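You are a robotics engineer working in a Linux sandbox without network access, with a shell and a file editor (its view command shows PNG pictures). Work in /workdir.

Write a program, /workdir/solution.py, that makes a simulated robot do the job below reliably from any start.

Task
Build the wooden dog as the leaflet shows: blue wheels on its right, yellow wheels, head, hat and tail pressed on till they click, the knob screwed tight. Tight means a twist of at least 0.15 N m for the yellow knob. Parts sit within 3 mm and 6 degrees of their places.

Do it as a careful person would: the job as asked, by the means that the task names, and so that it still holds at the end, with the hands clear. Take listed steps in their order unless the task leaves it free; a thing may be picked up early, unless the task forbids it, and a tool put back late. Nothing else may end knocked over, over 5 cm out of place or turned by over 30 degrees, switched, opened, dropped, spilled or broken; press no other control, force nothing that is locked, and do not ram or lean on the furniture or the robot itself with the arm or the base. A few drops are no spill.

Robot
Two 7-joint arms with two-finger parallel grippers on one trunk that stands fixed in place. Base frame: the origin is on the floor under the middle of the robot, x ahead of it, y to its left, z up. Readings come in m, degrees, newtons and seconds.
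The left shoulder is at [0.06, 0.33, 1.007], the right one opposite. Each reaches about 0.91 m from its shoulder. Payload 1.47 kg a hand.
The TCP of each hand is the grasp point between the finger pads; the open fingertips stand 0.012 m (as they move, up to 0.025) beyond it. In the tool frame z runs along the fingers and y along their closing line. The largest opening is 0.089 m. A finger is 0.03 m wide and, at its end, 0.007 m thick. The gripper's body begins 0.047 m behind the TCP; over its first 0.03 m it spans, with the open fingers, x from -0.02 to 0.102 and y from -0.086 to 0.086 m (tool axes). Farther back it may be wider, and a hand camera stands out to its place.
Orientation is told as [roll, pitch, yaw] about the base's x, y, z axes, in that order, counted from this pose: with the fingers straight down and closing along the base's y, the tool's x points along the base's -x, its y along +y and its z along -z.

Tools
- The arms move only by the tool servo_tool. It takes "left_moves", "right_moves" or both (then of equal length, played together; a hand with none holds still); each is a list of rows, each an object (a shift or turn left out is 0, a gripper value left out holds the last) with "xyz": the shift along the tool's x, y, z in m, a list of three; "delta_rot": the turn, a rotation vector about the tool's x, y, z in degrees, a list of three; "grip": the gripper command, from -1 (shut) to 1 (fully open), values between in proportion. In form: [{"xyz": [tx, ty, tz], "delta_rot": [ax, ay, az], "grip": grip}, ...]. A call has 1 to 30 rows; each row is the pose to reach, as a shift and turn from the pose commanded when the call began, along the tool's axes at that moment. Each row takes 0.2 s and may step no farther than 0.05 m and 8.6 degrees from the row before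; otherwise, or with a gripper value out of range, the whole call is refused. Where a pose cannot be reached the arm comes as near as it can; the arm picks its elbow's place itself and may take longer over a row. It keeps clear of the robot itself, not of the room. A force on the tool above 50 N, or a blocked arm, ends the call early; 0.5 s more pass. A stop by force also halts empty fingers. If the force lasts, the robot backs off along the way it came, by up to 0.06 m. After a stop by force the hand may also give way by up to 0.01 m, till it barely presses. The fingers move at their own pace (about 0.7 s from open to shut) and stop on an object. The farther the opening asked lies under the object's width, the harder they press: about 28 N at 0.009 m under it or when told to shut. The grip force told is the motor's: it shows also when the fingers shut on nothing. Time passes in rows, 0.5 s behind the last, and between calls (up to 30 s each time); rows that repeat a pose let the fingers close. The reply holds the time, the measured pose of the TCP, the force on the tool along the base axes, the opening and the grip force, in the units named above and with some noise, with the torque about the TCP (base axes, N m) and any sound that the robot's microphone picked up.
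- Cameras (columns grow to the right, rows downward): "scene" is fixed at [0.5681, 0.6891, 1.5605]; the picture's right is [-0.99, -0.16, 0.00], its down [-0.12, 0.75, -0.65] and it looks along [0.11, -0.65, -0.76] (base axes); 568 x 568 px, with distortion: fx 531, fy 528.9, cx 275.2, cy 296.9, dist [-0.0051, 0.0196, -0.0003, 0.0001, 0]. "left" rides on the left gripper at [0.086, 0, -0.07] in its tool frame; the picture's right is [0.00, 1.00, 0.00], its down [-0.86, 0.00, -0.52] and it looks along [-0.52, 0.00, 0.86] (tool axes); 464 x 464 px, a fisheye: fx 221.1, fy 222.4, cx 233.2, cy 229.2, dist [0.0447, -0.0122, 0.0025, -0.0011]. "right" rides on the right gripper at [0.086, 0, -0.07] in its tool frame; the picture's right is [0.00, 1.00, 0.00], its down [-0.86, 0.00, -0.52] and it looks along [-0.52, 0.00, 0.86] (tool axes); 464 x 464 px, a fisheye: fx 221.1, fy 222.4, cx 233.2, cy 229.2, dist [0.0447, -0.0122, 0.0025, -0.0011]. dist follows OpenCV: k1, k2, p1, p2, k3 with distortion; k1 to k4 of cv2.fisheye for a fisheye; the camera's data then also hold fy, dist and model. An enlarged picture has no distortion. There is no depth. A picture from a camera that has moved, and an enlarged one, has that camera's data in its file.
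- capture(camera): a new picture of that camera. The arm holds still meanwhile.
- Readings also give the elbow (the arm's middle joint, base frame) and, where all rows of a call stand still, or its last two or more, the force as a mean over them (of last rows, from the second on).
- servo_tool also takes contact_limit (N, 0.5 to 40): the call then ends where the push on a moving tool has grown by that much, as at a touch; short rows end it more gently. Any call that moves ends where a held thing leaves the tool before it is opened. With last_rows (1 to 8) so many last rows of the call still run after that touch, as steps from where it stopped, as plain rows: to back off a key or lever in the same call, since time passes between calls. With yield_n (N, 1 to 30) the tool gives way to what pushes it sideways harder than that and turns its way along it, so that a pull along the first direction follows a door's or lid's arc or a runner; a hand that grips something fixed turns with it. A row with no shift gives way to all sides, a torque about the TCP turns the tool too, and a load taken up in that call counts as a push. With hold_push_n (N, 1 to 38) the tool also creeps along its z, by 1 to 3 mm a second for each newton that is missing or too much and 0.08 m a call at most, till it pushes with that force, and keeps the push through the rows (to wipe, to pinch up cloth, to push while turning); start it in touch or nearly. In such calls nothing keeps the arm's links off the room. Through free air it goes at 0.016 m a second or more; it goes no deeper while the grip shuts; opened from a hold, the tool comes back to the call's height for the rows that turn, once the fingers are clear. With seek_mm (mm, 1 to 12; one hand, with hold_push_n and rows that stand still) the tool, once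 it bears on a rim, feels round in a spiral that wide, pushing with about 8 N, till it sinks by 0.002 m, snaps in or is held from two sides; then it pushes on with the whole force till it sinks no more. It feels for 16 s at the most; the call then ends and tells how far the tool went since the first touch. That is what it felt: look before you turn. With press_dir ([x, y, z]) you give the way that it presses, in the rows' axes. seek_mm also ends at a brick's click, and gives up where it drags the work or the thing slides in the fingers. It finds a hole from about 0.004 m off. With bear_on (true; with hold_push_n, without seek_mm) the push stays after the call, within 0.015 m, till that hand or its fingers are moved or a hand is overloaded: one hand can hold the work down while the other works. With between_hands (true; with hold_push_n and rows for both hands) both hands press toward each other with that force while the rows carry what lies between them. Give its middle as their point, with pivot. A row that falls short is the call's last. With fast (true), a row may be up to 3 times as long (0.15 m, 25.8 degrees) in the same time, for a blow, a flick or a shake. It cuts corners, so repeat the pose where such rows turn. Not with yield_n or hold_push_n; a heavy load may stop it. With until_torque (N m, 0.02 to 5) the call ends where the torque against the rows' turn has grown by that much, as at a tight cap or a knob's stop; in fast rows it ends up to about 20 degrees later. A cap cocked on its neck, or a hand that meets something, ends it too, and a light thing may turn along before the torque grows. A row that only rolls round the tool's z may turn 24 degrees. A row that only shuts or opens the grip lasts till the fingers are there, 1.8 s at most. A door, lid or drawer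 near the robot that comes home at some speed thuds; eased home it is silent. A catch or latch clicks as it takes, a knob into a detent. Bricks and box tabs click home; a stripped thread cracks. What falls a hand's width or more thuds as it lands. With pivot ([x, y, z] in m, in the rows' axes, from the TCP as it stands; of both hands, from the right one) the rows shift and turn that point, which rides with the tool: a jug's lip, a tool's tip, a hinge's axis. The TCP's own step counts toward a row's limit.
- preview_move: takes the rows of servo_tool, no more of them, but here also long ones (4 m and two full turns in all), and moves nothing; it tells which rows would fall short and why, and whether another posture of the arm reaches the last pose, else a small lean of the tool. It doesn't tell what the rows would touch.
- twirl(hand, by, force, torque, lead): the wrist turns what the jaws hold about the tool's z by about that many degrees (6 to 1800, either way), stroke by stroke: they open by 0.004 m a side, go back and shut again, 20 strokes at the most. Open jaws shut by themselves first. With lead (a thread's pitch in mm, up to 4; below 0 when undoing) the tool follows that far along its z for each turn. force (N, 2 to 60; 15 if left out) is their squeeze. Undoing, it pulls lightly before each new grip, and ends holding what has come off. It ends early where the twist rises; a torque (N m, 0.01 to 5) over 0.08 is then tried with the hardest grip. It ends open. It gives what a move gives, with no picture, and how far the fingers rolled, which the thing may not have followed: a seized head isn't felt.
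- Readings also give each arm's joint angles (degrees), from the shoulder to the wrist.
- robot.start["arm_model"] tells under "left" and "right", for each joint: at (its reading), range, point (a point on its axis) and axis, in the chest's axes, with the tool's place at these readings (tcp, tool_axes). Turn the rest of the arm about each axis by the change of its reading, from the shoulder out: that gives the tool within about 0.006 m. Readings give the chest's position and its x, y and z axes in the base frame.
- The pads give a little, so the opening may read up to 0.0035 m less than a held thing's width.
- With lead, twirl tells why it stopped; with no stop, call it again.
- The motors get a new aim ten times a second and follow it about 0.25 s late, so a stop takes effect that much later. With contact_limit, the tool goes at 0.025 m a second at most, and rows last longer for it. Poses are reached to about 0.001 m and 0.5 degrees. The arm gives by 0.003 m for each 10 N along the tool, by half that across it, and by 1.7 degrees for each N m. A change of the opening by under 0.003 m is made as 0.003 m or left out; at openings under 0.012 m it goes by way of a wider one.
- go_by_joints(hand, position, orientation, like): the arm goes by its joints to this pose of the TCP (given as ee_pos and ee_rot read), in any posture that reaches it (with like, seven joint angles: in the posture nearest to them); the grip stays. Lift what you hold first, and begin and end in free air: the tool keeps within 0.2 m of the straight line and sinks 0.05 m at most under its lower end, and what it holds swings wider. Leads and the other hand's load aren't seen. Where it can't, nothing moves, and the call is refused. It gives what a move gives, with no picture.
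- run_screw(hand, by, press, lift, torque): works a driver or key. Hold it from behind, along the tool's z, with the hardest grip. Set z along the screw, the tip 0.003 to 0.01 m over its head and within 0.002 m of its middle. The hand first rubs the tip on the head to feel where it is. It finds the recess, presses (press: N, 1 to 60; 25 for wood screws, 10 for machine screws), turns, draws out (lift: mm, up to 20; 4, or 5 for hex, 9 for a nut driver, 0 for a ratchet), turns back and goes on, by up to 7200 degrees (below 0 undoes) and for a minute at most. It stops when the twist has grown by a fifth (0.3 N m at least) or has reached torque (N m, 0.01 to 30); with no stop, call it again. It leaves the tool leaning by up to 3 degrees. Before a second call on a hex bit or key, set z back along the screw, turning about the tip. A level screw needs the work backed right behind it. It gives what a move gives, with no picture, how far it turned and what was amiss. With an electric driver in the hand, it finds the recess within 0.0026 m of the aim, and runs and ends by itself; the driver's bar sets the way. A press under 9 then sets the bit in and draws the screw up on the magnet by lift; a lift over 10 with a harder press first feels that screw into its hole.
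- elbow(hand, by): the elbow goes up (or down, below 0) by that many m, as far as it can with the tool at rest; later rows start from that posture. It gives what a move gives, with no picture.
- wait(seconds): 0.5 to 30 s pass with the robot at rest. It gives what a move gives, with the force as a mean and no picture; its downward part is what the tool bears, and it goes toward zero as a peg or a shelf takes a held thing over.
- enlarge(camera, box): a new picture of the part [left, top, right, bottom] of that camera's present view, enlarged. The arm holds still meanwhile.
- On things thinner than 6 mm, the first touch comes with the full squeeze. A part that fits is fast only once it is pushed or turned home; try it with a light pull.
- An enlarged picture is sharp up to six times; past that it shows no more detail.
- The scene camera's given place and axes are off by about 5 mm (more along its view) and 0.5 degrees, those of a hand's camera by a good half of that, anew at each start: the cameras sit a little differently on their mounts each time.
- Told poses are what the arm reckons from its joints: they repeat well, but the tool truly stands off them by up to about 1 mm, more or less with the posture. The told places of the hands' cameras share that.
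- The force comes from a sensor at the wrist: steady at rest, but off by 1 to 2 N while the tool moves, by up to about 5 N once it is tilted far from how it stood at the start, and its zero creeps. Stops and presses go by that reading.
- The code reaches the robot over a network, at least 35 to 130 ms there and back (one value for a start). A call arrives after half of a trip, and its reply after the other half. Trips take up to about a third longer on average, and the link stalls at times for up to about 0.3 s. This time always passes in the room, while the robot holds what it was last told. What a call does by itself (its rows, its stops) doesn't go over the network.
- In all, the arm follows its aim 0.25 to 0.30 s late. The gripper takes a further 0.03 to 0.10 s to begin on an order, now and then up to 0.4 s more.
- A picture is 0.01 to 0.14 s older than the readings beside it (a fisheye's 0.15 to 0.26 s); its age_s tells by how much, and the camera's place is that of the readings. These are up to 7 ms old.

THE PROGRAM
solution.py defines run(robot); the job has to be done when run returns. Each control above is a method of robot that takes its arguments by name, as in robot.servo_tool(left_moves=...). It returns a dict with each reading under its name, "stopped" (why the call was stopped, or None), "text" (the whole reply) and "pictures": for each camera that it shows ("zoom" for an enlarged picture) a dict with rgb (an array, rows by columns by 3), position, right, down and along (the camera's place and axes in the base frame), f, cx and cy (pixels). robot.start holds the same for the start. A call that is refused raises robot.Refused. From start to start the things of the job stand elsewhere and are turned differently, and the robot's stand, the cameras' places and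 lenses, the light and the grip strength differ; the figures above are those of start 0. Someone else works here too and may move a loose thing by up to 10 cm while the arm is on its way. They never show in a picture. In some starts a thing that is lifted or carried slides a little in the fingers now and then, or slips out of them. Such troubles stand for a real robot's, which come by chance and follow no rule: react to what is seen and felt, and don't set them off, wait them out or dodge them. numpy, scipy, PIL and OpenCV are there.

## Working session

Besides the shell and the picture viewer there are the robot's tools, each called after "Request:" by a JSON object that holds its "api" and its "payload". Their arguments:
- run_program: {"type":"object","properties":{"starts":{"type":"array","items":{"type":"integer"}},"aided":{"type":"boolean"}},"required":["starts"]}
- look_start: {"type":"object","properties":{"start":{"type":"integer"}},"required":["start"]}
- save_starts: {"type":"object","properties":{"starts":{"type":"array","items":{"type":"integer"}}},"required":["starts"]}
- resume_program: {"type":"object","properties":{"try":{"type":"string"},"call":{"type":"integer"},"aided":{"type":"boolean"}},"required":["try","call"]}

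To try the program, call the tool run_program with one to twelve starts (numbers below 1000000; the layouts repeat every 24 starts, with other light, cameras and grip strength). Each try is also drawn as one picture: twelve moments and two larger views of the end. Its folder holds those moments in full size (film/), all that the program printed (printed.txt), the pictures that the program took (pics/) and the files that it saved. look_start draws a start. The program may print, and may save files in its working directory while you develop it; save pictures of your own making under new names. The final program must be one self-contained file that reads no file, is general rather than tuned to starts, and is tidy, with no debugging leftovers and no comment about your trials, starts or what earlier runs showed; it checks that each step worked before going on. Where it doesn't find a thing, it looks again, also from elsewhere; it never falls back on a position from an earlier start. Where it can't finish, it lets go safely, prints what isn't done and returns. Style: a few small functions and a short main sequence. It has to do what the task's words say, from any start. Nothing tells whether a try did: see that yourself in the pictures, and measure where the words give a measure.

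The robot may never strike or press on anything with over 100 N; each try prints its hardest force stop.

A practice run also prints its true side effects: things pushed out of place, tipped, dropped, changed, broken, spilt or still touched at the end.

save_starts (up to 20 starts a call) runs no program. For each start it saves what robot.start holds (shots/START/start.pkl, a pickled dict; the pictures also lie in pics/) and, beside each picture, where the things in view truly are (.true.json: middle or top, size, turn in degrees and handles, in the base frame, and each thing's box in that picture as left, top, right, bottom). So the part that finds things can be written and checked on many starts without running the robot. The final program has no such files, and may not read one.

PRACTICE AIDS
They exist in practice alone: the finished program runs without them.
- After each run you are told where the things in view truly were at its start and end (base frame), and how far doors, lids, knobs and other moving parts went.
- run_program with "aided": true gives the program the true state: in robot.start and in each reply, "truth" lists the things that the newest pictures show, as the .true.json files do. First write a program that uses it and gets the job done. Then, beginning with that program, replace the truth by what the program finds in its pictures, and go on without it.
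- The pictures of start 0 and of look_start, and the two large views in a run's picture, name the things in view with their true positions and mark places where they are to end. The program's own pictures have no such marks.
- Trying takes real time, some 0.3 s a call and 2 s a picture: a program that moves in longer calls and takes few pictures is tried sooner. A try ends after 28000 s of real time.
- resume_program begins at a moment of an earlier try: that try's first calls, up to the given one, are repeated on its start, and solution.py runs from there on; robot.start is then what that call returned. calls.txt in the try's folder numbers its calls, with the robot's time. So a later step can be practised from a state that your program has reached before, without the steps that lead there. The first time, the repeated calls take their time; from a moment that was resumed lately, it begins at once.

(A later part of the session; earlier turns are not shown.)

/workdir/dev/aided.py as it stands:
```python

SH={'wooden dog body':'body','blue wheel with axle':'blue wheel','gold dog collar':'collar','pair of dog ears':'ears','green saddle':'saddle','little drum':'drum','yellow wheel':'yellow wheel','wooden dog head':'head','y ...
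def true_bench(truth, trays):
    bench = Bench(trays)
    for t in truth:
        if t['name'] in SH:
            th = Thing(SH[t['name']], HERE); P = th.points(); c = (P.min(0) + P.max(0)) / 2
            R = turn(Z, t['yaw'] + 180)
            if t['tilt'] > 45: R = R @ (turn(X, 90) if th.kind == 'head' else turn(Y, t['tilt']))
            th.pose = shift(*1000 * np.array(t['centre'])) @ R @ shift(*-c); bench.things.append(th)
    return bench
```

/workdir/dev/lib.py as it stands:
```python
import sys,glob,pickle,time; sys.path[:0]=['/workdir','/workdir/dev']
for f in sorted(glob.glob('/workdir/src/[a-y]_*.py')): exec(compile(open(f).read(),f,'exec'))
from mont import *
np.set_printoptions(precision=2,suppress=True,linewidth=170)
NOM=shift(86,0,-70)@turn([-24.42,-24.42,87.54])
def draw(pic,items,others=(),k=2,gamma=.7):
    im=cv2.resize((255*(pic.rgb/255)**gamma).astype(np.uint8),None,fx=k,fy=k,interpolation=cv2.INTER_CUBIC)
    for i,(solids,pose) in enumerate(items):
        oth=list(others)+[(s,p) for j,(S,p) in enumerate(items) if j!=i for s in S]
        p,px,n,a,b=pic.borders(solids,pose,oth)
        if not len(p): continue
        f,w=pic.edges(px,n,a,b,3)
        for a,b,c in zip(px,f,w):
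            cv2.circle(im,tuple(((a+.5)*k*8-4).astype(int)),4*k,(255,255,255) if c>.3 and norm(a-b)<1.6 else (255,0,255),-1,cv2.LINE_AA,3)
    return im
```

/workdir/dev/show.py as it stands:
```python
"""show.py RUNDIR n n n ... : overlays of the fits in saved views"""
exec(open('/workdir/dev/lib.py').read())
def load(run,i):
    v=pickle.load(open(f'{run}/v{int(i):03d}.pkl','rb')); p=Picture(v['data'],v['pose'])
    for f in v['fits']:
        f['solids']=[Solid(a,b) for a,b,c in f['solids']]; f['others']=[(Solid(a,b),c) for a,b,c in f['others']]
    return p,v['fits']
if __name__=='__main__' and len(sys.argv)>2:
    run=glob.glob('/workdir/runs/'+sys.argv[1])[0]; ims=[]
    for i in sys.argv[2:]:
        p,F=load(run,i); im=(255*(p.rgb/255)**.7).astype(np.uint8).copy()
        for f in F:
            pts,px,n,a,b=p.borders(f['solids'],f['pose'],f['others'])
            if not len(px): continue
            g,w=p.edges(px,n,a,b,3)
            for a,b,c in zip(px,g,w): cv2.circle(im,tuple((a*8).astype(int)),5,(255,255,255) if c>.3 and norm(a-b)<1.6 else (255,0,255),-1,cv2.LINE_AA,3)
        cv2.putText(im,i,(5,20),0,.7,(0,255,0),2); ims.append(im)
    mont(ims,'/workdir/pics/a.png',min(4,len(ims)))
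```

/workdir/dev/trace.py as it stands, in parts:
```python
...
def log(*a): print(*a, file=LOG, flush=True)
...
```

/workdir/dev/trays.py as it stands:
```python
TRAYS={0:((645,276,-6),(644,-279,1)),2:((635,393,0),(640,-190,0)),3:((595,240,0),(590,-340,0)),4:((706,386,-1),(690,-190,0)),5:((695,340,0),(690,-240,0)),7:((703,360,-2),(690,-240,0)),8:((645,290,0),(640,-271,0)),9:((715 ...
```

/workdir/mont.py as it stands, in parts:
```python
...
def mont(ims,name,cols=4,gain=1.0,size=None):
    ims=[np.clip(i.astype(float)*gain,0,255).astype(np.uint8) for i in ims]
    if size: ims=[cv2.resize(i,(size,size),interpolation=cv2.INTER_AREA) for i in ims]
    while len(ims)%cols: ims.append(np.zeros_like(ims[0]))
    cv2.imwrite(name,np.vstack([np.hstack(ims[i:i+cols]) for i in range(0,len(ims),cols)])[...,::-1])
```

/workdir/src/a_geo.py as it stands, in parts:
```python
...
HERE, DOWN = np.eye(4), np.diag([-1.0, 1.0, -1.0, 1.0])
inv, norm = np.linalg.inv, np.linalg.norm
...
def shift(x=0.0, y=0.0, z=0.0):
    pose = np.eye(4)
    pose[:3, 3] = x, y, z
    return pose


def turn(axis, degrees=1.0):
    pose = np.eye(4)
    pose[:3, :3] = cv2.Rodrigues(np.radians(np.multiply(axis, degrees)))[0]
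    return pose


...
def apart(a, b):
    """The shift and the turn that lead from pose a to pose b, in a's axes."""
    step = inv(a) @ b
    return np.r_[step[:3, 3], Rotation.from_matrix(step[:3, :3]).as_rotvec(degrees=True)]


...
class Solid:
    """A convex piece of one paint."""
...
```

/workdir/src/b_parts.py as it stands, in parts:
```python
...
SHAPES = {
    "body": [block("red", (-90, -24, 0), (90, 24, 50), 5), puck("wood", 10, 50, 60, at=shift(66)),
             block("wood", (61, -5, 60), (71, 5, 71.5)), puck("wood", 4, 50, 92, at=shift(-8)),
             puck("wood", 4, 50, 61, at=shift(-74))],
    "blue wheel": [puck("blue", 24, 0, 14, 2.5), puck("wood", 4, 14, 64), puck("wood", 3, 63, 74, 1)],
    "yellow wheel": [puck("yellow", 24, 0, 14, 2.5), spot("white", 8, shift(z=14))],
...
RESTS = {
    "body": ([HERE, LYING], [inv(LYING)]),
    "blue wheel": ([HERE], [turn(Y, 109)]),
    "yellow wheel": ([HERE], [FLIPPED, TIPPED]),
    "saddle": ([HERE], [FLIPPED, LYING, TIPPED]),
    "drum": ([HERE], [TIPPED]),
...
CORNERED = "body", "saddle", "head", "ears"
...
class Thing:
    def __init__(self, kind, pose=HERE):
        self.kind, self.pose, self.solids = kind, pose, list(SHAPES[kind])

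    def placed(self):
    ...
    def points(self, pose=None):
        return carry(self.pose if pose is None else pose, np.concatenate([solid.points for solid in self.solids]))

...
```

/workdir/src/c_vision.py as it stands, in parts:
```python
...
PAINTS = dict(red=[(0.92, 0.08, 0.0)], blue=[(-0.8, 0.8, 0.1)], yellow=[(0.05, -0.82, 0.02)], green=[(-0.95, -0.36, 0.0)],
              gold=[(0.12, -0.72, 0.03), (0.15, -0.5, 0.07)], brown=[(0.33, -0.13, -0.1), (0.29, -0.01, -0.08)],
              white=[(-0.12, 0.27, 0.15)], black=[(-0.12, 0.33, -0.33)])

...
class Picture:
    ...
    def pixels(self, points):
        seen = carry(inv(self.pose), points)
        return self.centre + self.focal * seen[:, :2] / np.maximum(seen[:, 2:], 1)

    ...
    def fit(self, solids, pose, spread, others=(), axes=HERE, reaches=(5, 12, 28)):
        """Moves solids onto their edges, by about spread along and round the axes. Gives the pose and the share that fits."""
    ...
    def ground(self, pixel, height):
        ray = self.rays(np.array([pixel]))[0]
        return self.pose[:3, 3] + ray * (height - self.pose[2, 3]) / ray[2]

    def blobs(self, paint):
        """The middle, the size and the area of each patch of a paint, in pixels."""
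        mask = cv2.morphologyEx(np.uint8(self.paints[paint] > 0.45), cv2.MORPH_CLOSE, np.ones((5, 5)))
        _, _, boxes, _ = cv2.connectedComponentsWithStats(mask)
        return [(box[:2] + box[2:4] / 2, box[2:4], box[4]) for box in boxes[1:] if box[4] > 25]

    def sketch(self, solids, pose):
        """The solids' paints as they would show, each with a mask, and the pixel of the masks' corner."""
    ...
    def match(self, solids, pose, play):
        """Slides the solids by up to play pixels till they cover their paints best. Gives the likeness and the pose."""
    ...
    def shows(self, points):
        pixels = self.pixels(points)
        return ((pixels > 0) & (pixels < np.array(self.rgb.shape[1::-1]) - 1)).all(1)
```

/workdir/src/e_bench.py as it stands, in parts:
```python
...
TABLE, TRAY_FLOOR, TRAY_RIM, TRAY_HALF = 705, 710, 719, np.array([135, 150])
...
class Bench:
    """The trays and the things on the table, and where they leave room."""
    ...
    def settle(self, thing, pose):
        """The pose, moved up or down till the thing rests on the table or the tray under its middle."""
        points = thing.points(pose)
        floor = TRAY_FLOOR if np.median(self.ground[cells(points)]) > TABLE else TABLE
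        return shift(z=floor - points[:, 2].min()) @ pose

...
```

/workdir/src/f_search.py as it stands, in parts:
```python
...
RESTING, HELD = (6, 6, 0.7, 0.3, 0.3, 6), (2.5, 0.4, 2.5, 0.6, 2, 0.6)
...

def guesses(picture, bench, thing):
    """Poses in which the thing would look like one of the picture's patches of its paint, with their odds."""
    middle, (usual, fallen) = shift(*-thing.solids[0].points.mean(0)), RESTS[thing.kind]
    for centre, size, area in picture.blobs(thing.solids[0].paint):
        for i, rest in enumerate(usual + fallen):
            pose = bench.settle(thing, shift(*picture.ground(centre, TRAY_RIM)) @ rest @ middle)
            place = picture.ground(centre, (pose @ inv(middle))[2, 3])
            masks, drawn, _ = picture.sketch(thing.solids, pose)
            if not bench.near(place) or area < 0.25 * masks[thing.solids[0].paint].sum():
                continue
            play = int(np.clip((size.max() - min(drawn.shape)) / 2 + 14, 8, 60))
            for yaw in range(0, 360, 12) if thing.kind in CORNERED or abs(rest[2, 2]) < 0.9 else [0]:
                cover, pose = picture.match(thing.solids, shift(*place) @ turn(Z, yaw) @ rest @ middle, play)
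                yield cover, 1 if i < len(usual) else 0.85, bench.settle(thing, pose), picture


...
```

```bash
cd /workdir && grep -n "" runs/016_start2/log.txt | awk '/#11[0-9] /,0' | cut -c1-330 | grep -v "moved.*XX" | head -42
```

```text
150:     #110 t217 servo l {'contact_limit': 3} [552.5 682.  762.8] F [0.1, 0.2, 1.0] T [-0.02, 0.02, -0.01] w8.0 g28 r9: TOUCH
151:     #115 t228 servo l {'contact_limit': 6} [594.9 144.3 799.6] F [0.5, 0.1, 0.1] T [-0.01, 0.06, -0.03] w21.6 g0  
152:    v15 fit red 5 share 0.78 at [650.41 132.02 727.74] moved [12.21  4.2  -1.14  0.13 -0.04 12.33]
153:    v15 fit red 5 share 0.83 at [650.45 132.09 727.6 ] moved [-0.87 -1.87 -1.4   0.15 -0.03 -5.26]
154:    v15 fit red 5 share 0.11 at [647.2  121.53 729.07] moved [ 0.16 -2.29  0.07 -0.01 -0.   -3.56]
155:    v15 fit red 5 share 0.11 at [656.55 141.33 729.08] moved [ 1.46  0.96  0.08 -0.    0.01  4.28]
156:    v15 fit red 5 share 0.15 at [622.01 130.97 704.78] moved [ 1.85 -0.71 -0.22  0.01  0.05  6.05]
157:    v15 fit red 5 share 0.08 at [647.56 153.79 728.94] moved [ 3.88  3.25 -0.06  0.    0.   -4.39]
158:    v15 fit red 5 share 0.11 at [621.12 136.85 728.94] moved [ 1.21 -0.84 -0.06 -0.01  0.01 -0.06]
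159:    v15 fit red 5 share 0.10 at [605.7  119.52 705.06] moved [ 3.73 -3.67  0.06  0.01  0.   -0.34]
160:     #121 t240 servo l {'contact_limit': 6} [626.  114.8 745.8] F [-0.1, -0.8, 0.2] T [0.05, -0.01, 0.0] w63.9 g0  
161:    v16 fit blue 3 share 1.00 at [659.17 625.18 704.82] moved [-0.46  0.72 -0.18  0.06  0.44  0.53]
162:    v17 fit blue 3 share 1.00 at [556.01 684.35 705.44] moved [-0.62  0.44  0.44  0.14  0.1   0.65]
163:     #131 t255 servo l {'contact_limit': 6} [615.  636.3 830.5] F [0.3, -0.4, -3.0] T [0.04, 0.02, -0.01] w47.9 g28  
164:    v18 fit red 5 share 0.84 at [614.06 665.28 812.72] moved [0.8  0.03 0.1  0.   0.07 0.09]
165:     #135 t259 servo l {'contact_limit': 3} [614.3 635.4 823.6] F [0.0, 0.1, -3.2] T [-0.05, -0.02, 0.0] w47.9 g28  
166:     #140 t265 servo l {'contact_limit': 3} [614.7 635.9 819.8] F [-0.2, -0.1, -2.0] T [0.03, -0.05, -0.01] w47.9 g28 r6: TOUCH
167:     #141 t282 servo l {'hold_push_n': 10, 'seek_mm': 3} [615.  634.6 819.8] F [0.7, 2.3, 4.9] T [0.12, -0.07, 0.04] w47.9 g28  the left tool went since the first touch: [-0.0002, -0.0018, 0.0]
168:     #142 t284 servo l {'contact_limit': 3} [615.1 635.  819.6] F [0.2, 0.2, -1.3] T [0.01, -0.05, 0.02] w47.9 g28 r4: TOUCH
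169:     #143 t301 servo l {'hold_push_n': 10, 'seek_mm': 3} [614.5 633.5 819.8] F [1.8, 0.9, 5.1] T [0.21, -0.02, -0.07] w47.9 g28  the left tool went since the first touch: [-0.0015, -0.0017, 0.0003]
170:     #144 t302 servo l {'contact_limit': 3} [615.1 634.1 819.4] F [0.7, 0.3, -1.0] T [0.02, 0.0, -0.01] w47.9 g28 r4: TOUCH
171:     #145 t320 servo l {'hold_push_n': 10, 'seek_mm': 3} [614.3 634.1 819.5] F [1.8, -0.4, 4.7] T [0.22, 0.09, -0.03] w47.9 g28  the left tool went since the first touch: [-0.0014, -0.0004, 0.0001]
172:     #149 t331 servo l {'contact_limit': 6} [640.8 128.6 772.7] F [-0.1, 0.0, -2.8] T [-0.02, -0.06, -0.01] w47.9 g27  
173:    v19 fit red 5 share 0.91 at [639.59 158.3  756.22] moved [ 0.02  0.05 -0.   -0.01 -0.03 -0.08]
174:     #153 t336 servo l {'contact_limit': 4} [641.1 128.1 752.3] F [-0.1, 0.0, -2.6] T [-0.03, -0.04, 0.0] w47.9 g28  
175:     #155 t339 servo l {'contact_limit': 3} [641.2 128.3 746.7] F [0.1, 0.0, -1.4] T [0.02, 0.13, -0.01] w47.9 g28 r9: TOUCH
176:    v20 fit red 5 share 0.61 at [640.09 156.11 728.78] moved [ 2.82 -2.09 -0.22  0.02  0.01 -5.06]
177:    v20 fit red 5 share 0.61 at [640.09 156.11 728.78] moved [ 2.82 -2.09 -0.22  0.02  0.01 -5.06]
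178:    v20 fit red 5 share 0.61 at [615.82 112.41 728.77] moved [-1.12 -1.46 -0.23  0.02  0.01 -5.06]
179:    v20 fit red 5 share 0.61 at [615.81 112.41 728.78] moved [ 0.09 -1.4  -0.22  0.02  0.01 -5.05]
180:    v20 fit red 5 share 0.95 at [627.9  135.45 704.4 ] moved [ 2.21 -1.34 -0.6   0.04  0.01 -5.07]
181:    v20 fit red 5 share 0.80 at [627.7  135.6  704.53] moved [ 3.22 -1.14 -0.47  0.   -0.03 -5.14]
182:    v20 fit red 5 share 0.61 at [640.1  156.12 728.81] moved [-0.72  6.98 -0.19  0.02  0.   18.87]
183:    v20 fit red 5 share 0.61 at [615.79 112.46 728.78] moved [ 4.85 -8.99 -0.22  0.02  0.   18.86]
184:    v22 fit red 6 share 0.96 at [681.08 -32.33 727.85] moved [ 1.1  -0.56 -0.15  0.   -0.03  4.43]
185:    v22 fit red 6 share 0.77 at [684.67 -11.   704.95] moved [-0.38 -0.76 -0.05 -0.   -0.01  1.44]
186:    v22 fit red 6 share 0.71 at [688.26   8.31 728.02] moved [-3.49  2.79  0.02 -0.02 -0.01 10.96]
187:    v22 fit red 6 share 0.57 at [684.2  -11.09 705.01] moved [ 0.28 -1.05  0.01  0.01  0.03  4.58]
188:    v22 fit red 6 share 0.15 at [ 818.61 -408.73  728.97] moved [ 0.4  -0.59 -0.03 -0.02  0.01  5.48]
189:    v22 fit red 6 share 0.12 at [ 825.78 -409.    728.93] moved [-6.18  0.14 -0.07 -0.01  0.01  1.38]
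190:    v23 fit red 6 share 0.22 at [ 820.98 -354.69  729.  ] moved [-0.93  2.2  -0.    0.03  0.01 -4.15]
191:    v22 fit red 6 share 0.14 at [ 814.05 -404.82  729.02] moved [ 2.56  1.07  0.02 -0.01  0.01  2.27]
```

```bash
cd /workdir && awk '/#2[0-9] /,/#70 /' runs/016_start2/log.txt | grep -E "#|v[6-9] |v10 " | cut -c1-170 | head -50; python dev/show.py '016_start2' 7 8 9 10 15 18 19 20
```

```text
     #28 t77 servo l {'contact_limit': 6} [670.4 138.4 793.4] F [0.3, 0.3, 0.4] T [-0.04, 0.04, 0.0] w21.9 g0  
     #32 t88 servo l {'contact_limit': 6} [619.7 135.4 818.7] F [0.0, 0.2, -2.9] T [0.0, 0.0, 0.0] w8.0 g28  
    v7 fit red 5 share 0.87 at [620.1  127.45 730.86] moved [ 0.24 -0.22 -0.61  0.1   0.2   0.33]
     #36 t93 servo l {'contact_limit': 4} [620.7 135.9 797.8] F [-0.4, 0.3, -2.9] T [-0.02, -0.05, 0.0] w8.0 g28  
     #41 t99 servo l {'contact_limit': 3} [620.4 136.1 793.5] F [0.2, 0.0, -2.2] T [-0.04, 0.0, 0.01] w8.0 g28 r9: TOUCH
    v8 fit red 5 share 0.94 at [619.69 128.97 704.37] moved [-0.77  0.29 -0.63  0.07  0.23 -0.1 ]
    v8 fit red 5 share 0.70 at [594.   129.27 729.06] moved [-3.71 -2.8   0.06  0.17 -0.05  6.45]
    v8 fit red 5 share 0.70 at [644.   129.66 729.1 ] moved [-2.04  2.73  0.1   0.17 -0.05  6.45]
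    v8 fit red 5 share 0.57 at [619.65 144.18 704.68] moved [-2.84 -7.53 -0.32 -0.02  0.2   6.4 ]
    v8 fit red 5 share 0.10 at [597.69 137.35 729.01] moved [ 2.77 -0.63  0.01 -0.   -0.   -0.95]
    v8 fit red 5 share 0.70 at [644.02 129.68 729.09] moved [ -2.18  -9.74   0.09   0.18  -0.03 -17.54]
    v8 fit red 5 share 0.10 at [591.33 140.71 729.11] moved [-4.8  -0.42  0.11  0.    0.    4.77]
    v8 fit red 5 share 0.03 at [603.6   79.87 729.  ] moved [-0.18 -2.24 -0.    0.    0.   -1.44]
     #51 t118 servo l {'contact_limit': 6} [623.6 136.9 794. ] F [0.0, 0.3, 0.1] T [-0.06, 0.02, 0.02] w22.4 g0  
     #53 t123 servo l {'contact_limit': 15} [552.7 136.6 788.7] F [-0.6, 0.9, 3.5] T [0.01, 0.1, 0.0] w8.0 g28 r10: TOUCH
     #58 t131 servo l {'contact_limit': 6} [556.2 140.4 799.3] F [0.4, 0.3, 0.3] T [-0.02, 0.06, -0.04] w22.4 g0  
    v9 fit red 5 share 0.05 at [605.35 127.85 728.29] moved [ 5.57 -0.81  0.01 -0.    0.    0.42]
    v9 fit red 5 share 0.07 at [623.81 152.98 728.89] moved [-3.01  2.85 -0.11  0.01  0.01  1.35]
    v9 fit red 5 share 0.04 at [615.88 139.73 728.98] moved [ 2.31  1.26 -0.02 -0.   -0.    0.25]
    v9 fit red 5 share 0.01 at [599.64  95.41 729.01] moved [-0.65  0.26  0.01  0.   -0.   -1.35]
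     #63 t141 servo l {'contact_limit': 6} [562.7 106.7 809.9] F [0.0, -0.2, 0.3] T [0.03, 0.0, -0.01] w22.4 g0  
    v10 fit red 5 share 0.03 at [601.39 129.61 728.28] moved [ 1.62  0.95  0.   -0.   -0.    2.34]
    v10 fit red 5 share 0.10 at [638.2  127.82 728.88] moved [ 2.6  -3.35 -0.12  0.   -0.01  6.37]
     #68 t150 servo l {'contact_limit': 6} [611.3 496.4 828.8] F [0.5, -0.3, 1.2] T [0.02, 0.12, 0.02] w22.4 g0  
     #74 t160 servo l {'contact_limit': 6} [626.5 507.1 767.6] F [0.2, 0.1, 0.7] T [-0.01, 0.04, -0.01] w22.4 g0  
     #78 t168 servo l {'contact_limit': 6} [656.6 621.8 787.6] F [0.0, -0.1, 0.6] T [0.01, 0.02, -0.01] w8.0 g28  
     #82 t173 servo l {'contact_limit': 4} [654.8 621.9 766.8] F [0.4, 0.0, 0.4] T [-0.01, 0.08, 0.0] w8.0 g28  
     #87 t179 servo l {'contact_limit': 3} [654.8 622.1 762.6] F [0.5, 0.0, 1.1] T [0.0, 0.08, 0.0] w8.0 g28 r6: TOUCH
     #97 t196 servo l {'contact_limit': 6} [702.8 296.  767.4] F [0.3, -0.1, 0.5] T [0.02, 0.06, 0.0] w21.6 g0  
     #101 t206 servo l {'contact_limit': 6} [553.  682.  786.8] F [0.2, 0.5, 0.8] T [-0.08, 0.06, -0.02] w8.0 g27  
     #105 t211 servo l {'contact_limit': 4} [551.7 681.5 767.5] F [0.2, 0.2, 0.5] T [-0.04, 0.06, -0.01] w8.0 g28  
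     #110 t217 servo l {'contact_limit': 3} [552.5 682.  762.8] F [0.1, 0.2, 1.0] T [-0.02, 0.02, -0.01] w8.0 g28 r9: TOUCH
     #115 t228 servo l {'contact_limit': 6} [594.9 144.3 799.6] F [0.5, 0.1, 0.1] T [-0.01, 0.06, -0.03] w21.6 g0  
     #121 t240 servo l {'contact_limit': 6} [626.  114.8 745.8] F [-0.1, -0.8, 0.2] T [0.05, -0.01, 0.0] w63.9 g0  
     #131 t255 servo l {'contact_limit': 6} [615.  636.3 830.5] F [0.3, -0.4, -3.0] T [0.04, 0.02, -0.01] w47.9 g28  
     #135 t259 servo l {'contact_limit': 3} [614.3 635.4 823.6] F [0.0, 0.1, -3.2] T [-0.05, -0.02, 0.0] w47.9 g28  
     #140 t265 servo l {'contact_limit': 3} [614.7 635.9 819.8] F [-0.2, -0.1, -2.0] T [0.03, -0.05, -0.01] w47.9 g28 r6: TOUCH
     #141 t282 servo l {'hold_push_n': 10, 'seek_mm': 3} [615.  634.6 819.8] F [0.7, 2.3, 4.9] T [0.12, -0.07, 0.04] w47.9 g28  the left tool went since the first touch: 
     #142 t284 servo l {'contact_limit': 3} [615.1 635.  819.6] F [0.2, 0.2, -1.3] T [0.01, -0.05, 0.02] w47.9 g28 r4: TOUCH
     #143 t301 servo l {'hold_push_n': 10, 'seek_mm': 3} [614.5 633.5 819.8] F [1.8, 0.9, 5.1] T [0.21, -0.02, -0.07] w47.9 g28  the left tool went since the first touch:
     #144 t302 servo l {'contact_limit': 3} [615.1 634.1 819.4] F [0.7, 0.3, -1.0] T [0.02, 0.0, -0.01] w47.9 g28 r4: TOUCH
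     #145 t320 servo l {'hold_push_n': 10, 'seek_mm': 3} [614.3 634.1 819.5] F [1.8, -0.4, 4.7] T [0.22, 0.09, -0.03] w47.9 g28  the left tool went since the first touch:
     #149 t331 servo l {'contact_limit': 6} [640.8 128.6 772.7] F [-0.1, 0.0, -2.8] T [-0.02, -0.06, -0.01] w47.9 g27  
     #153 t336 servo l {'contact_limit': 4} [641.1 128.1 752.3] F [-0.1, 0.0, -2.6] T [-0.03, -0.04, 0.0] w47.9 g28  
     #155 t339 servo l {'contact_limit': 3} [641.2 128.3 746.7] F [0.1, 0.0, -1.4] T [0.02, 0.13, -0.01] w47.9 g28 r9: TOUCH
```

View /workdir/pics/a.png

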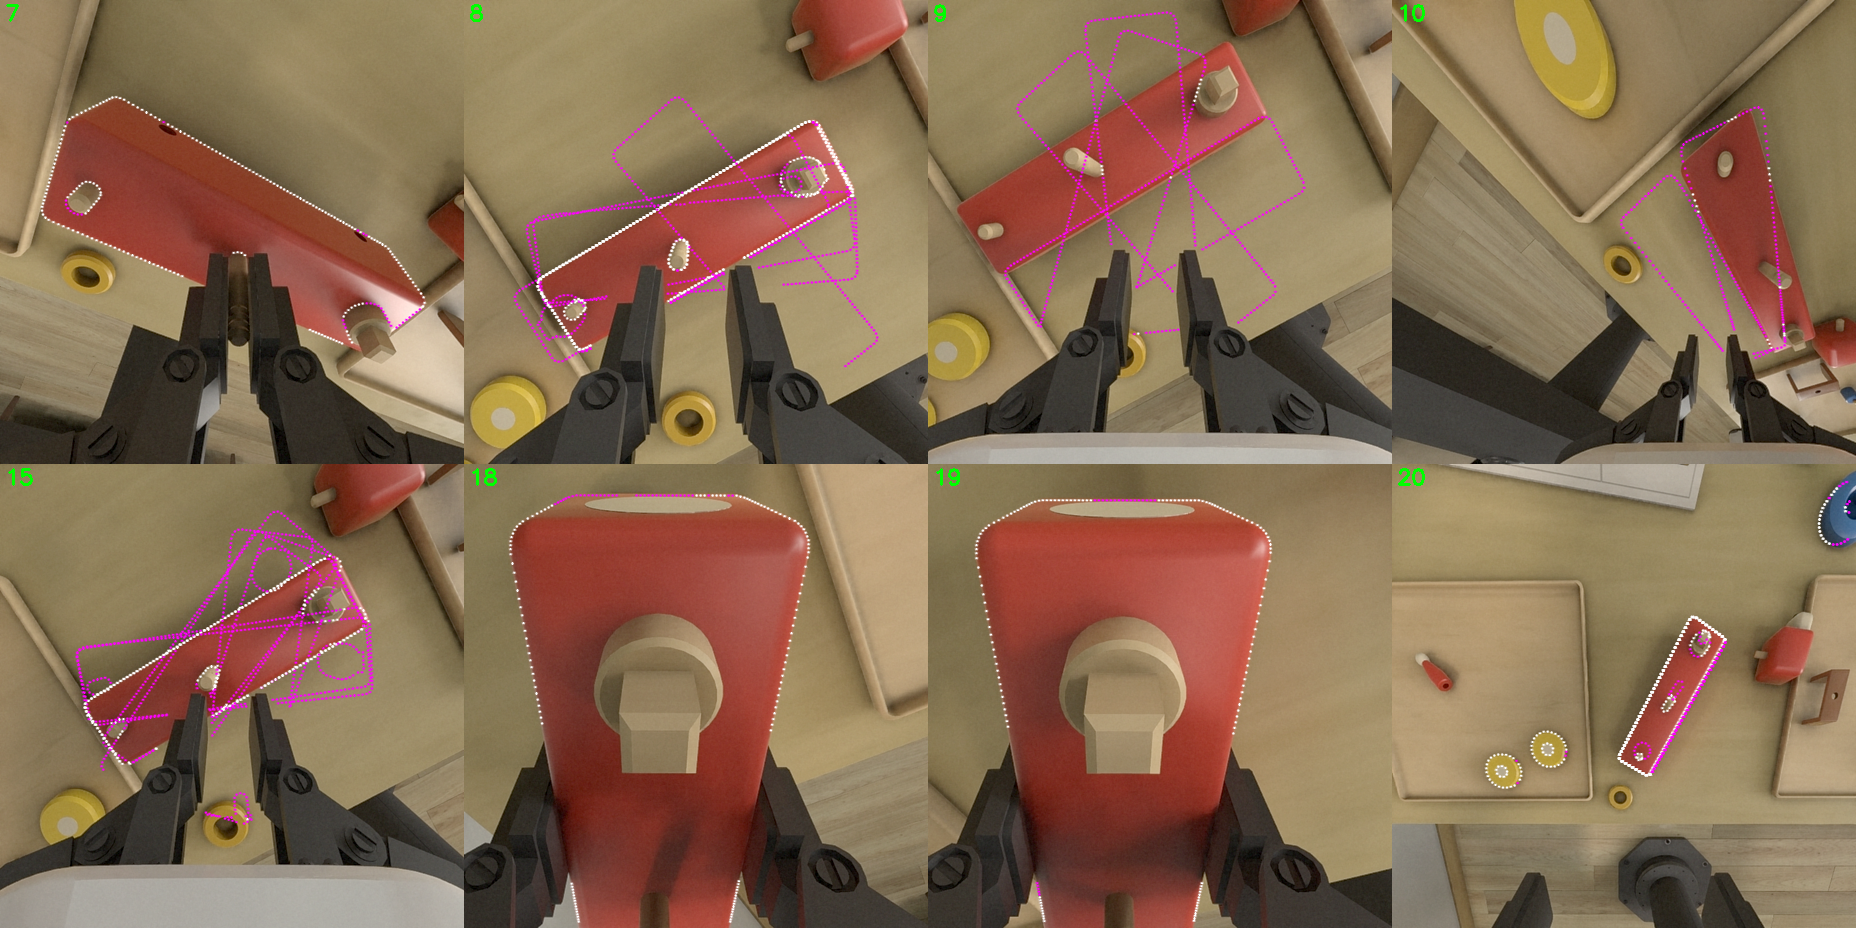

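```bash
cd /workdir && ls -l --time-style=full-iso runs/016_start5/{v000.pkl,log.txt} runs/016_start2/log.txt | cut -c30-; sed -n 50,54p runs/016_start2/calls.txt | cut -c1-250; cat dev/d14.py; python dev/show.py '016_start5' 25 26 27 28 38 39 35 37
```

```text
18 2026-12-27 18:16:53.682386861 +0000 runs/016_start2/log.txt
78 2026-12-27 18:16:53.683710996 +0000 runs/016_start5/log.txt
17 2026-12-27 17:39:01.906874298 +0000 runs/016_start5/v000.pkl
50 115.0 s servo_tool
51 117.7 s servo_tool
52 119.0 s servo_tool
53 122.9 s servo_tool
54 124.2 s servo_tool
exec(open('/workdir/dev/show.py').read().split("if __name__")[0])
exec(open('/workdir/dev/trays.py').read()); exec(open('/workdir/dev/aided.py').read())
import json
def truth(n):
    seen={}
    for c in ('scene','left','right'):
        for t in json.load(open(f'/workdir/shots/{n}/pics/000_{c}.true.json'))['things']:
            if 'tilt' in t: seen[t['name'],tuple(t['centre'])]=t
    return list(seen.values())
ORDER=["body","head","saddle","blue wheel","blue wheel","yellow wheel","yellow wheel","drum","ears","collar","knob","hat","tail"]
def mid(t): P=t.points(HERE); return carry(t.pose,(P.min(0)+P.max(0))/2)
if __name__=='__main__' and len(sys.argv)>1:
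  for s in map(int,sys.argv[1:]):
    P=[load(f'/workdir/runs/015_start{s}',i)[0] for i in (2,3,4,5)]; t=time.time()
    T=[shift(*a[:2])@turn(Z,a[2]) for a in TRAYS[s]]; B=Bench(T); G=true_bench(truth(s),T).things; out=[]
    for k in ORDER:
        th=Thing(k,HERE); th.pose,score=search(P,B,th); B.things.append(th)
        for p in P: p.erase(th)
        g=min([g for g in G if g.kind==k],key=lambda g:norm(mid(g)-mid(th)))
        e=norm(mid(g)-mid(th)); up=abs(g.pose[2,2]-th.pose[2,2])>.3
        a=np.degrees(np.arccos(np.clip(g.pose[:3,0]@th.pose[:3,0] if k!='tail' else g.pose[:3,2]@th.pose[:3,2],-1,1)))
        if k in('saddle','ears'): a=min(a,180-a)
        out.append(f"{k[:4]} {score:.2f} {e:.0f}"+(f"/{a:.0f}" if k in('body','head','saddle','ears','tail') else '')+(' UP' if up else ''))
    print(s,' | '.join(out),'%.0fs'%(time.time()-t),flush=True)
```

View /workdir/pics/a.png

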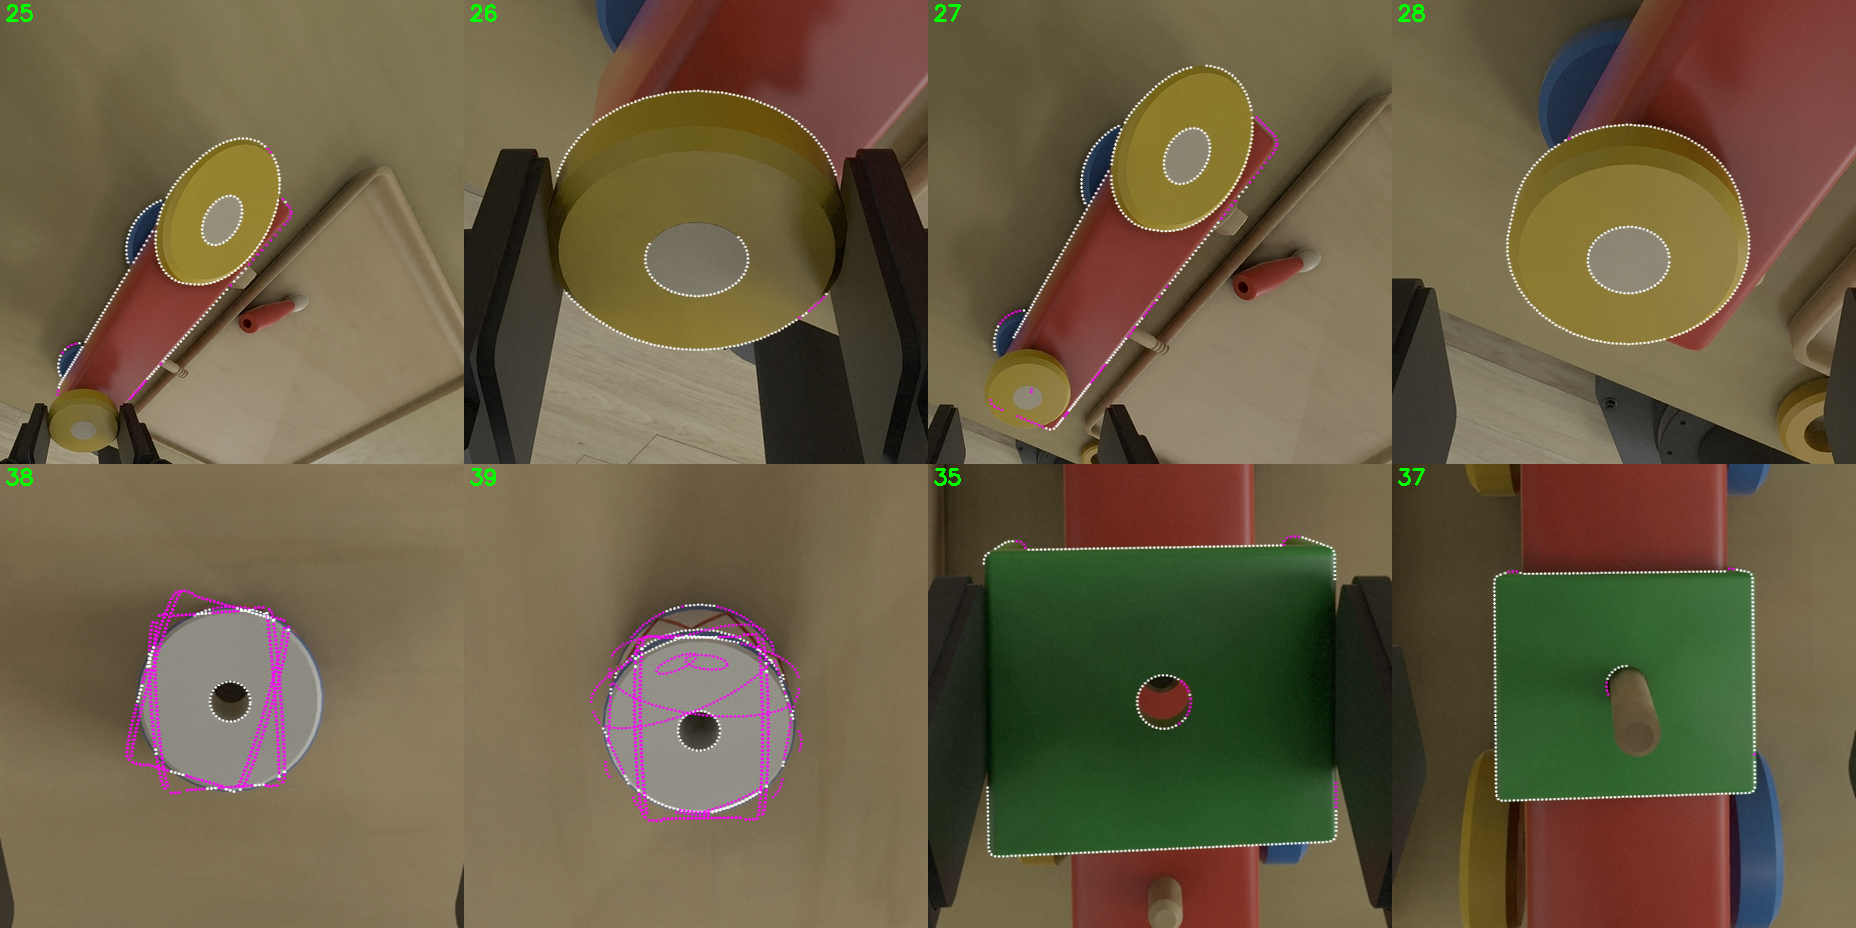

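```bash
cd /workdir && cat > dev/d18.py <<'E'
exec(open('/workdir/dev/show.py').read().split("if __name__")[0])
R='/workdir/runs/016_start5'
for i in (38,39):
    p,F=load(R,i); f=F[0]; masks,drawn,low=p.sketch(f['solids'],f['pose'])
    for k,m in masks.items():
        if k in p.paints: print(i,k,m.sum(),(p.paints[k][low[1]:low[1]+m.shape[0],low[0]:low[0]+m.shape[1]]*m).sum()/m.sum())
    logs=np.log(p.rgb+4); t=np.dstack([logs[...,0]-logs[...,1],logs[...,2]-logs[...,1],.3*logs.max(2)]); print(t[260,200]-np.median(t.reshape(-1,3),0), p.match(f['solids'],f['pose'],2)[0])
for i in (15,16,17,18,19,20,21,22,23,24,25,27):
    p,F=load(R,i)
    f=max(F,key=lambda f:f['share'])
    if f['solids'][0].paint!='red': print(i,f['solids'][0].paint,f['pose'][:3,3],f['pose'][2,:3]); continue
    ax=np.eye(4); ax[:3,:3]=f['pose'][:3,:3]
    q,s=p.fit(f['solids'],f['pose'],(6,3,6,3,6,3),f['others'],ax)
    print(i,len(f['solids']),'%.2f %.2f'%(f['share'],s),f['pose'][:3,3],np.degrees(f['pose'][2,[0,2]]),'free',apart(f['pose'],q),np.degrees(q[2,[0,2]]))
E
python dev/d18.py
```

```text
38 white 22491.0 0.5938412
38 blue 2348.0 0.30377093
[-0.15  0.29  0.05] 0.23953917622566223
39 white 26553.0 0.54601616
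39 blue 3228.0 0.34305742
[-0.17  0.29  0.05] 0.26134583353996277
15 blue [728.1  575.1  705.12] [ 0. -0.  1.]
16 blue [608.39 574.28 705.04] [-0.  0.  1.]
17 5 0.99 0.99 [667.06 587.46 813.52] [0.16 0.19] free [-0.   -0.02  0.02 -0.06  0.   -0.01] [0.15 0.25]
18 11 0.98 0.98 [665.32 585.87 743.49] [-0.02  0.15] free [-0.29  0.12  0.02  0.03  0.05  0.63] [0.61 0.13]
19 yellow [599.64 366.44 710.86] [ 0. -0.  1.]
20 11 0.76 0.78 [664.61 585.79 743.37] [0.15 0.19] free [ 0.25  0.48 -0.18 -0.5   0.04  0.39] [0.54 0.69]
21 yellow [724.94 574.4  791.2 ] [ 0.01 -0.01  1.  ]
22 11 0.79 0.79 [665.17 592.7  743.13] [0.36 0.63] free [ 0.02  0.01  0.01 -0.1   0.01  0.08] [0.44 0.73]
23 yellow [725.78 581.95 770.91] [ 0.01 -0.    1.  ]
24 yellow [588.57 234.32 711.07] [ 0. -0.  1.]
25 13 0.89 0.90 [666.08 593.3  744.58] [0.65 0.01] free [-0.14  0.28 -0.    0.37  0.21 -0.06] [ 0.58 -0.36]
27 13 0.81 0.83 [670.17 594.11 744.68] [ 0.66 -0.11] free [ 0.01 -0.03  0.02  0.06  0.05  0.03] [ 0.7  -0.17]
```

```bash
cd /workdir && cat > dev/d18.py <<'E'
exec(open('/workdir/dev/show.py').read().split("if __name__")[0])
R='/workdir/runs/016_start5'; ims=[]
for shade in (0,1):
  if shade: PAINTS['white']=[(-0.12, 0.27, 0.15),(-0.15,0.29,0.05)]
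  for i in (38,39):
    p,F=load(R,i); f=F[0]; masks,drawn,low=p.sketch(f['solids'],f['pose'])
    print(p.match(f['solids'],f['pose'],2)[0])
    ims.append((255*np.dstack([p.paints['white'],p.paints['white'],p.paints['blue']])).astype(np.uint8)[100:400,100:400])
mont(ims,'/workdir/pics/a.png',4)
E
python dev/d18.py
```

```text
0.23953917622566223
0.26134583353996277
0.5414896607398987
0.5291089415550232
```

View /workdir/pics/a.png

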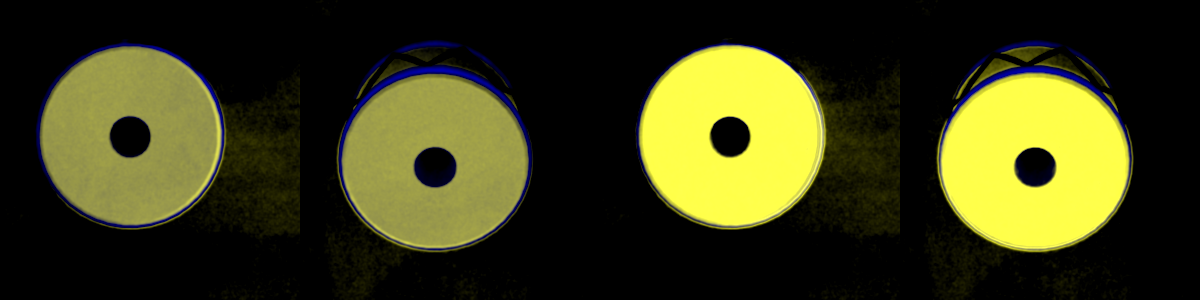

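```bash
cd /workdir && cp -r src src_016 && python - <<'E'
import re
def sub(f,a,b,n=1):
    s=open(f).read(); assert a in s,(f,a); open(f,'w').write(s.replace(a,b) if n==0 else s.replace(a,b,n))
sub('src/c_vision.py','white=[(-0.12, 0.27, 0.15)]','white=[(-0.12, 0.27, 0.15), (-0.15, 0.29, 0.05)]')
sub('src/c_vision.py','''    def blobs(self, paint):
        """The middle, the size and the area of each patch of a paint, in pixels."""
        mask = cv2.morphologyEx(np.uint8(self.paints[paint] > 0.45), cv2.MORPH_CLOSE, np.ones((5, 5)))''',
'''    def blobs(self, paints):
        """The middle, the size and the area of each patch of these paints, in pixels."""
        mask = np.uint8(np.max([self.paints[paint] for paint in paints], 0) > 0.45)
        mask = cv2.morphologyEx(mask, cv2.MORPH_CLOSE, np.ones((5, 5)))''')
sub('src/b_parts.py','''        self.kind, self.pose, self.solids = kind, pose, list(SHAPES[kind])
''','''        self.kind, self.pose, self.solids, self.paints = kind, pose, list(SHAPES[kind]), {SHAPES[kind][0].paint}

    def add(self, kind, seat):
        self.solids += [Solid(solid.paint, solid.points, seat) for solid in SHAPES[kind]]
        self.paints.add(SHAPES[kind][0].paint)
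''')
s=open('src/f_search.py').read()
s=s[:s.index('def guesses')]+'''def guesses(picture, bench, thing, rest):
    """Poses in which the thing, lying that way, would look like one of the picture's patches of its paints."""
    middle = shift(*-thing.solids[0].points.mean(0))
    for centre, size, area in picture.blobs(thing.paints):
        pose = bench.settle(thing, shift(*picture.ground(centre, TRAY_RIM)) @ rest @ middle)
        place = picture.ground(centre, (pose @ inv(middle))[2, 3])
        masks, drawn, _ = picture.sketch(thing.solids, pose)
        if bench.near(place) and area > 0.25 * masks[thing.solids[0].paint].sum():
            play = int(np.clip((size.max() - min(drawn.shape)) / 2 + 14, 8, 60))
            for yaw in range(0, 360, 12) if thing.kind in CORNERED or abs(rest[2, 2]) < 0.9 else [0]:
                cover, pose = picture.match(thing.solids, shift(*place) @ turn(Z, yaw) @ rest @ middle, play)
                yield cover, bench.settle(thing, pose), picture


def search(pictures, bench, thing, others=(), within=np.inf):
    """The pose that suits the pictures best, within some way of the thing's last place, and how well it does, from 0 to 1."""
    def nearness(picture, pose):
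        return (picture.shows(thing.points(pose)).mean() > 0.5) * np.exp(-norm(picture.pose[:2, 3] - pose[:2, 3]) / 150) + 1e-9

    def trial(odds, pose, picture):
        pose, share = picture.fit(thing.solids, pose, RESTING, others, reaches=(5, 12))
        covers = [(picture.match(thing.solids, pose, 2)[0], weight) for picture in pictures if (weight := nearness(picture, pose)) > 1e-9]
        cover = max(sum(cover * weight for cover, weight in covers), 0) / (sum(weight for _, weight in covers) + 1e-9)
        return odds * cover ** 0.6 * share ** 0.4, pose

    results, (usual, fallen) = [(0.0, thing.pose)], RESTS[thing.kind]
    if thing.pose is not HERE:
        results.append(trial(1, thing.pose, max(pictures, key=lambda picture: nearness(picture, thing.pose))))
    for rest, odds, count in [(rest, 1, 3) for rest in usual] + [(rest, 0.85, 2) for rest in fallen]:
        found, tried = [guess for picture in pictures for guess in guesses(picture, bench, thing, rest)], []
        for _, pose, picture in sorted(found, key=lambda guess: -guess[0]):
            near = norm(thing.points(pose).mean(0) - thing.points().mean(0)) < within
            if near and len(tried) < count and all(np.abs(apart(pose, other)).max() > 30 for other in tried):
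                tried.append(pose)
                results.append(trial(odds, pose, picture))
    score, pose = max(results, key=lambda result: result[0])
    return pose, score
'''
open('src/f_search.py','w').write(s)
E
(python dev/d14.py 0 2 3 4 5 7 > /tmp/a.txt &) ; python dev/d14.py 8 9 10 11 12 14; sleep 5; cat /tmp/a.txt
```

```text
8 body 0.89 2/0 | head 0.74 3/0 | sadd 0.89 1/0 | blue 0.85 5 | blue 0.84 2 | yell 0.85 3 | yell 0.82 3 | drum 0.52 2 | ears 0.77 2/1 | coll 0.86 3 | knob 0.74 2 | hat 0.69 2 | tail 0.83 3/119 15s
9 body 0.82 2/0 | head 0.78 3/1 | sadd 0.89 1/1 | blue 0.84 2 | blue 0.76 0 | yell 0.87 1 | yell 0.85 1 | drum 0.54 2 | ears 0.65 5/4 | coll 0.77 1 | knob 0.86 1 | hat 0.70 2 | tail 0.83 2/168 10s
10 body 0.89 2/0 | head 0.73 6/0 | sadd 0.94 2/0 | blue 0.83 2 | blue 0.83 1 | yell 0.84 1 | yell 0.84 1 | drum 0.54 2 | ears 0.75 3/2 | coll 0.72 2 | knob 0.79 1 | hat 0.69 3 | tail 0.82 3/168 18s
11 body 0.88 4/0 | head 0.82 4/0 | sadd 0.88 1/0 | blue 0.83 2 | blue 0.82 4 | yell 0.87 2 | yell 0.86 2 | drum 0.57 4 | ears 0.53 6/6 | coll 0.86 0 | knob 0.82 4 | hat 0.66 4 | tail 0.71 3/168 16s
12 body 0.88 4/0 | head 0.86 5/1 | sadd 0.88 3/0 | blue 0.85 0 | blue 0.84 1 | yell 0.87 0 | yell 0.84 1 | drum 0.60 3 | ears 0.77 4/2 | coll 0.74 1 | knob 0.88 5 | hat 0.69 5 | tail 0.80 1/168 13s
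14 body 0.89 3/0 | head 0.80 1/0 | sadd 0.93 3/0 | blue 0.89 1 | blue 0.88 3 | yell 0.88 0 | yell 0.72 4 | drum 0.41 2 | ears 0.84 4/0 | coll 0.89 1 | knob 0.89 3 | hat 0.71 3 | tail 0.80 1/168 16s
0 body 0.90 1/0 | head 0.76 4/1 | sadd 0.88 3/0 | blue 0.85 0 | blue 0.85 1 | yell 0.84 1 | yell 0.81 0 | drum 0.55 1 | ears 0.82 2/1 | coll 0.83 1 | knob 0.85 1 | hat 0.65 2 | tail 0.77 1/168 17s
2 body 0.90 2/0 | head 0.86 2/1 | sadd 0.94 1/0 | blue 0.85 1 | blue 0.78 1 | yell 0.86 1 | yell 0.85 1 | drum 0.52 1 | ears 0.79 1/0 | coll 0.71 1 | knob 0.87 1 | hat 0.73 2 | tail 0.76 1/168 14s
3 body 0.90 2/0 | head 0.71 2/0 | sadd 0.89 3/1 | blue 0.87 2 | blue 0.83 4 | yell 0.81 3 | yell 0.75 2 | drum 0.53 3 | ears 0.73 2/0 | coll 0.74 3 | knob 0.83 3 | hat 0.68 3 | tail 0.74 3/0 17s
4 body 0.90 3/1 | head 0.74 4/0 | sadd 0.87 2/1 | blue 0.84 3 | blue 0.84 2 | yell 0.85 1 | yell 0.83 1 | drum 0.56 2 | ears 0.75 2/0 | coll 0.81 2 | knob 0.77 2 | hat 0.65 2 | tail 0.77 1/106 13s
5 body 0.89 2/0 | head 0.73 2/1 | sadd 0.87 2/2 | blue 0.86 2 | blue 0.84 2 | yell 0.86 1 | yell 0.85 1 | drum 0.54 1 | ears 0.71 3/1 | coll 0.75 2 | knob 0.86 1 | hat 0.67 1 | tail 0.78 2/107 14s
7 body 0.90 1/1 | head 0.75 3/0 | sadd 0.85 2/0 | blue 0.86 2 | blue 0.78 2 | yell 0.86 2 | yell 0.82 1 | drum 0.56 1 | ears 0.72 2/1 | coll 0.85 2 | knob 0.80 5 | hat 0.69 1 | tail 0.77 1/168 17s
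```

```bash
cd /workdir && cat > dev/d18.py <<'E'
exec(open('/workdir/dev/d14.py').read().rsplit("if __name__",1)[0])
ims=[]
for s in (14,8,2,3):
    P=[load(f'/workdir/runs/015_start{s}',i)[0] for i in (2,3,4,5)]
    T=[shift(*a[:2])@turn(Z,a[2]) for a in TRAYS[s]]; B=Bench(T)
    th=Thing('drum'); th.pose,score=search(P,B,th)
    for p in P:
        if p.shows(th.points()).all():
            q,sh=p.fit(th.solids,th.pose,RESTING,reaches=(5,)); print(s,'%.2f cover %.2f share %.2f'%(score,p.match(th.solids,th.pose,2)[0],sh))
            x,y=p.pixels(th.middle()[None])[0].astype(int); c=lambda a:cv2.resize(a[max(y-30,0):y+30,max(x-30,0):x+30],(180,180),interpolation=0)
            ims.append(np.vstack([c(p.rgb.astype(np.uint8)),c((255*np.dstack([p.paints['white'],p.paints['white'],p.paints['blue']])).astype(np.uint8))]))
mont(ims,'/workdir/pics/a.png',len(ims))
E
python dev/d18.py
```

```text
14 0.41 cover 0.21 share 0.73
14 0.41 cover 0.26 share 0.95
8 0.52 cover 0.24 share 0.96
8 0.52 cover 0.40 share 0.98
2 0.52 cover 0.34 share 0.90
2 0.52 cover 0.36 share 0.94
3 0.53 cover 0.37 share 1.00
```

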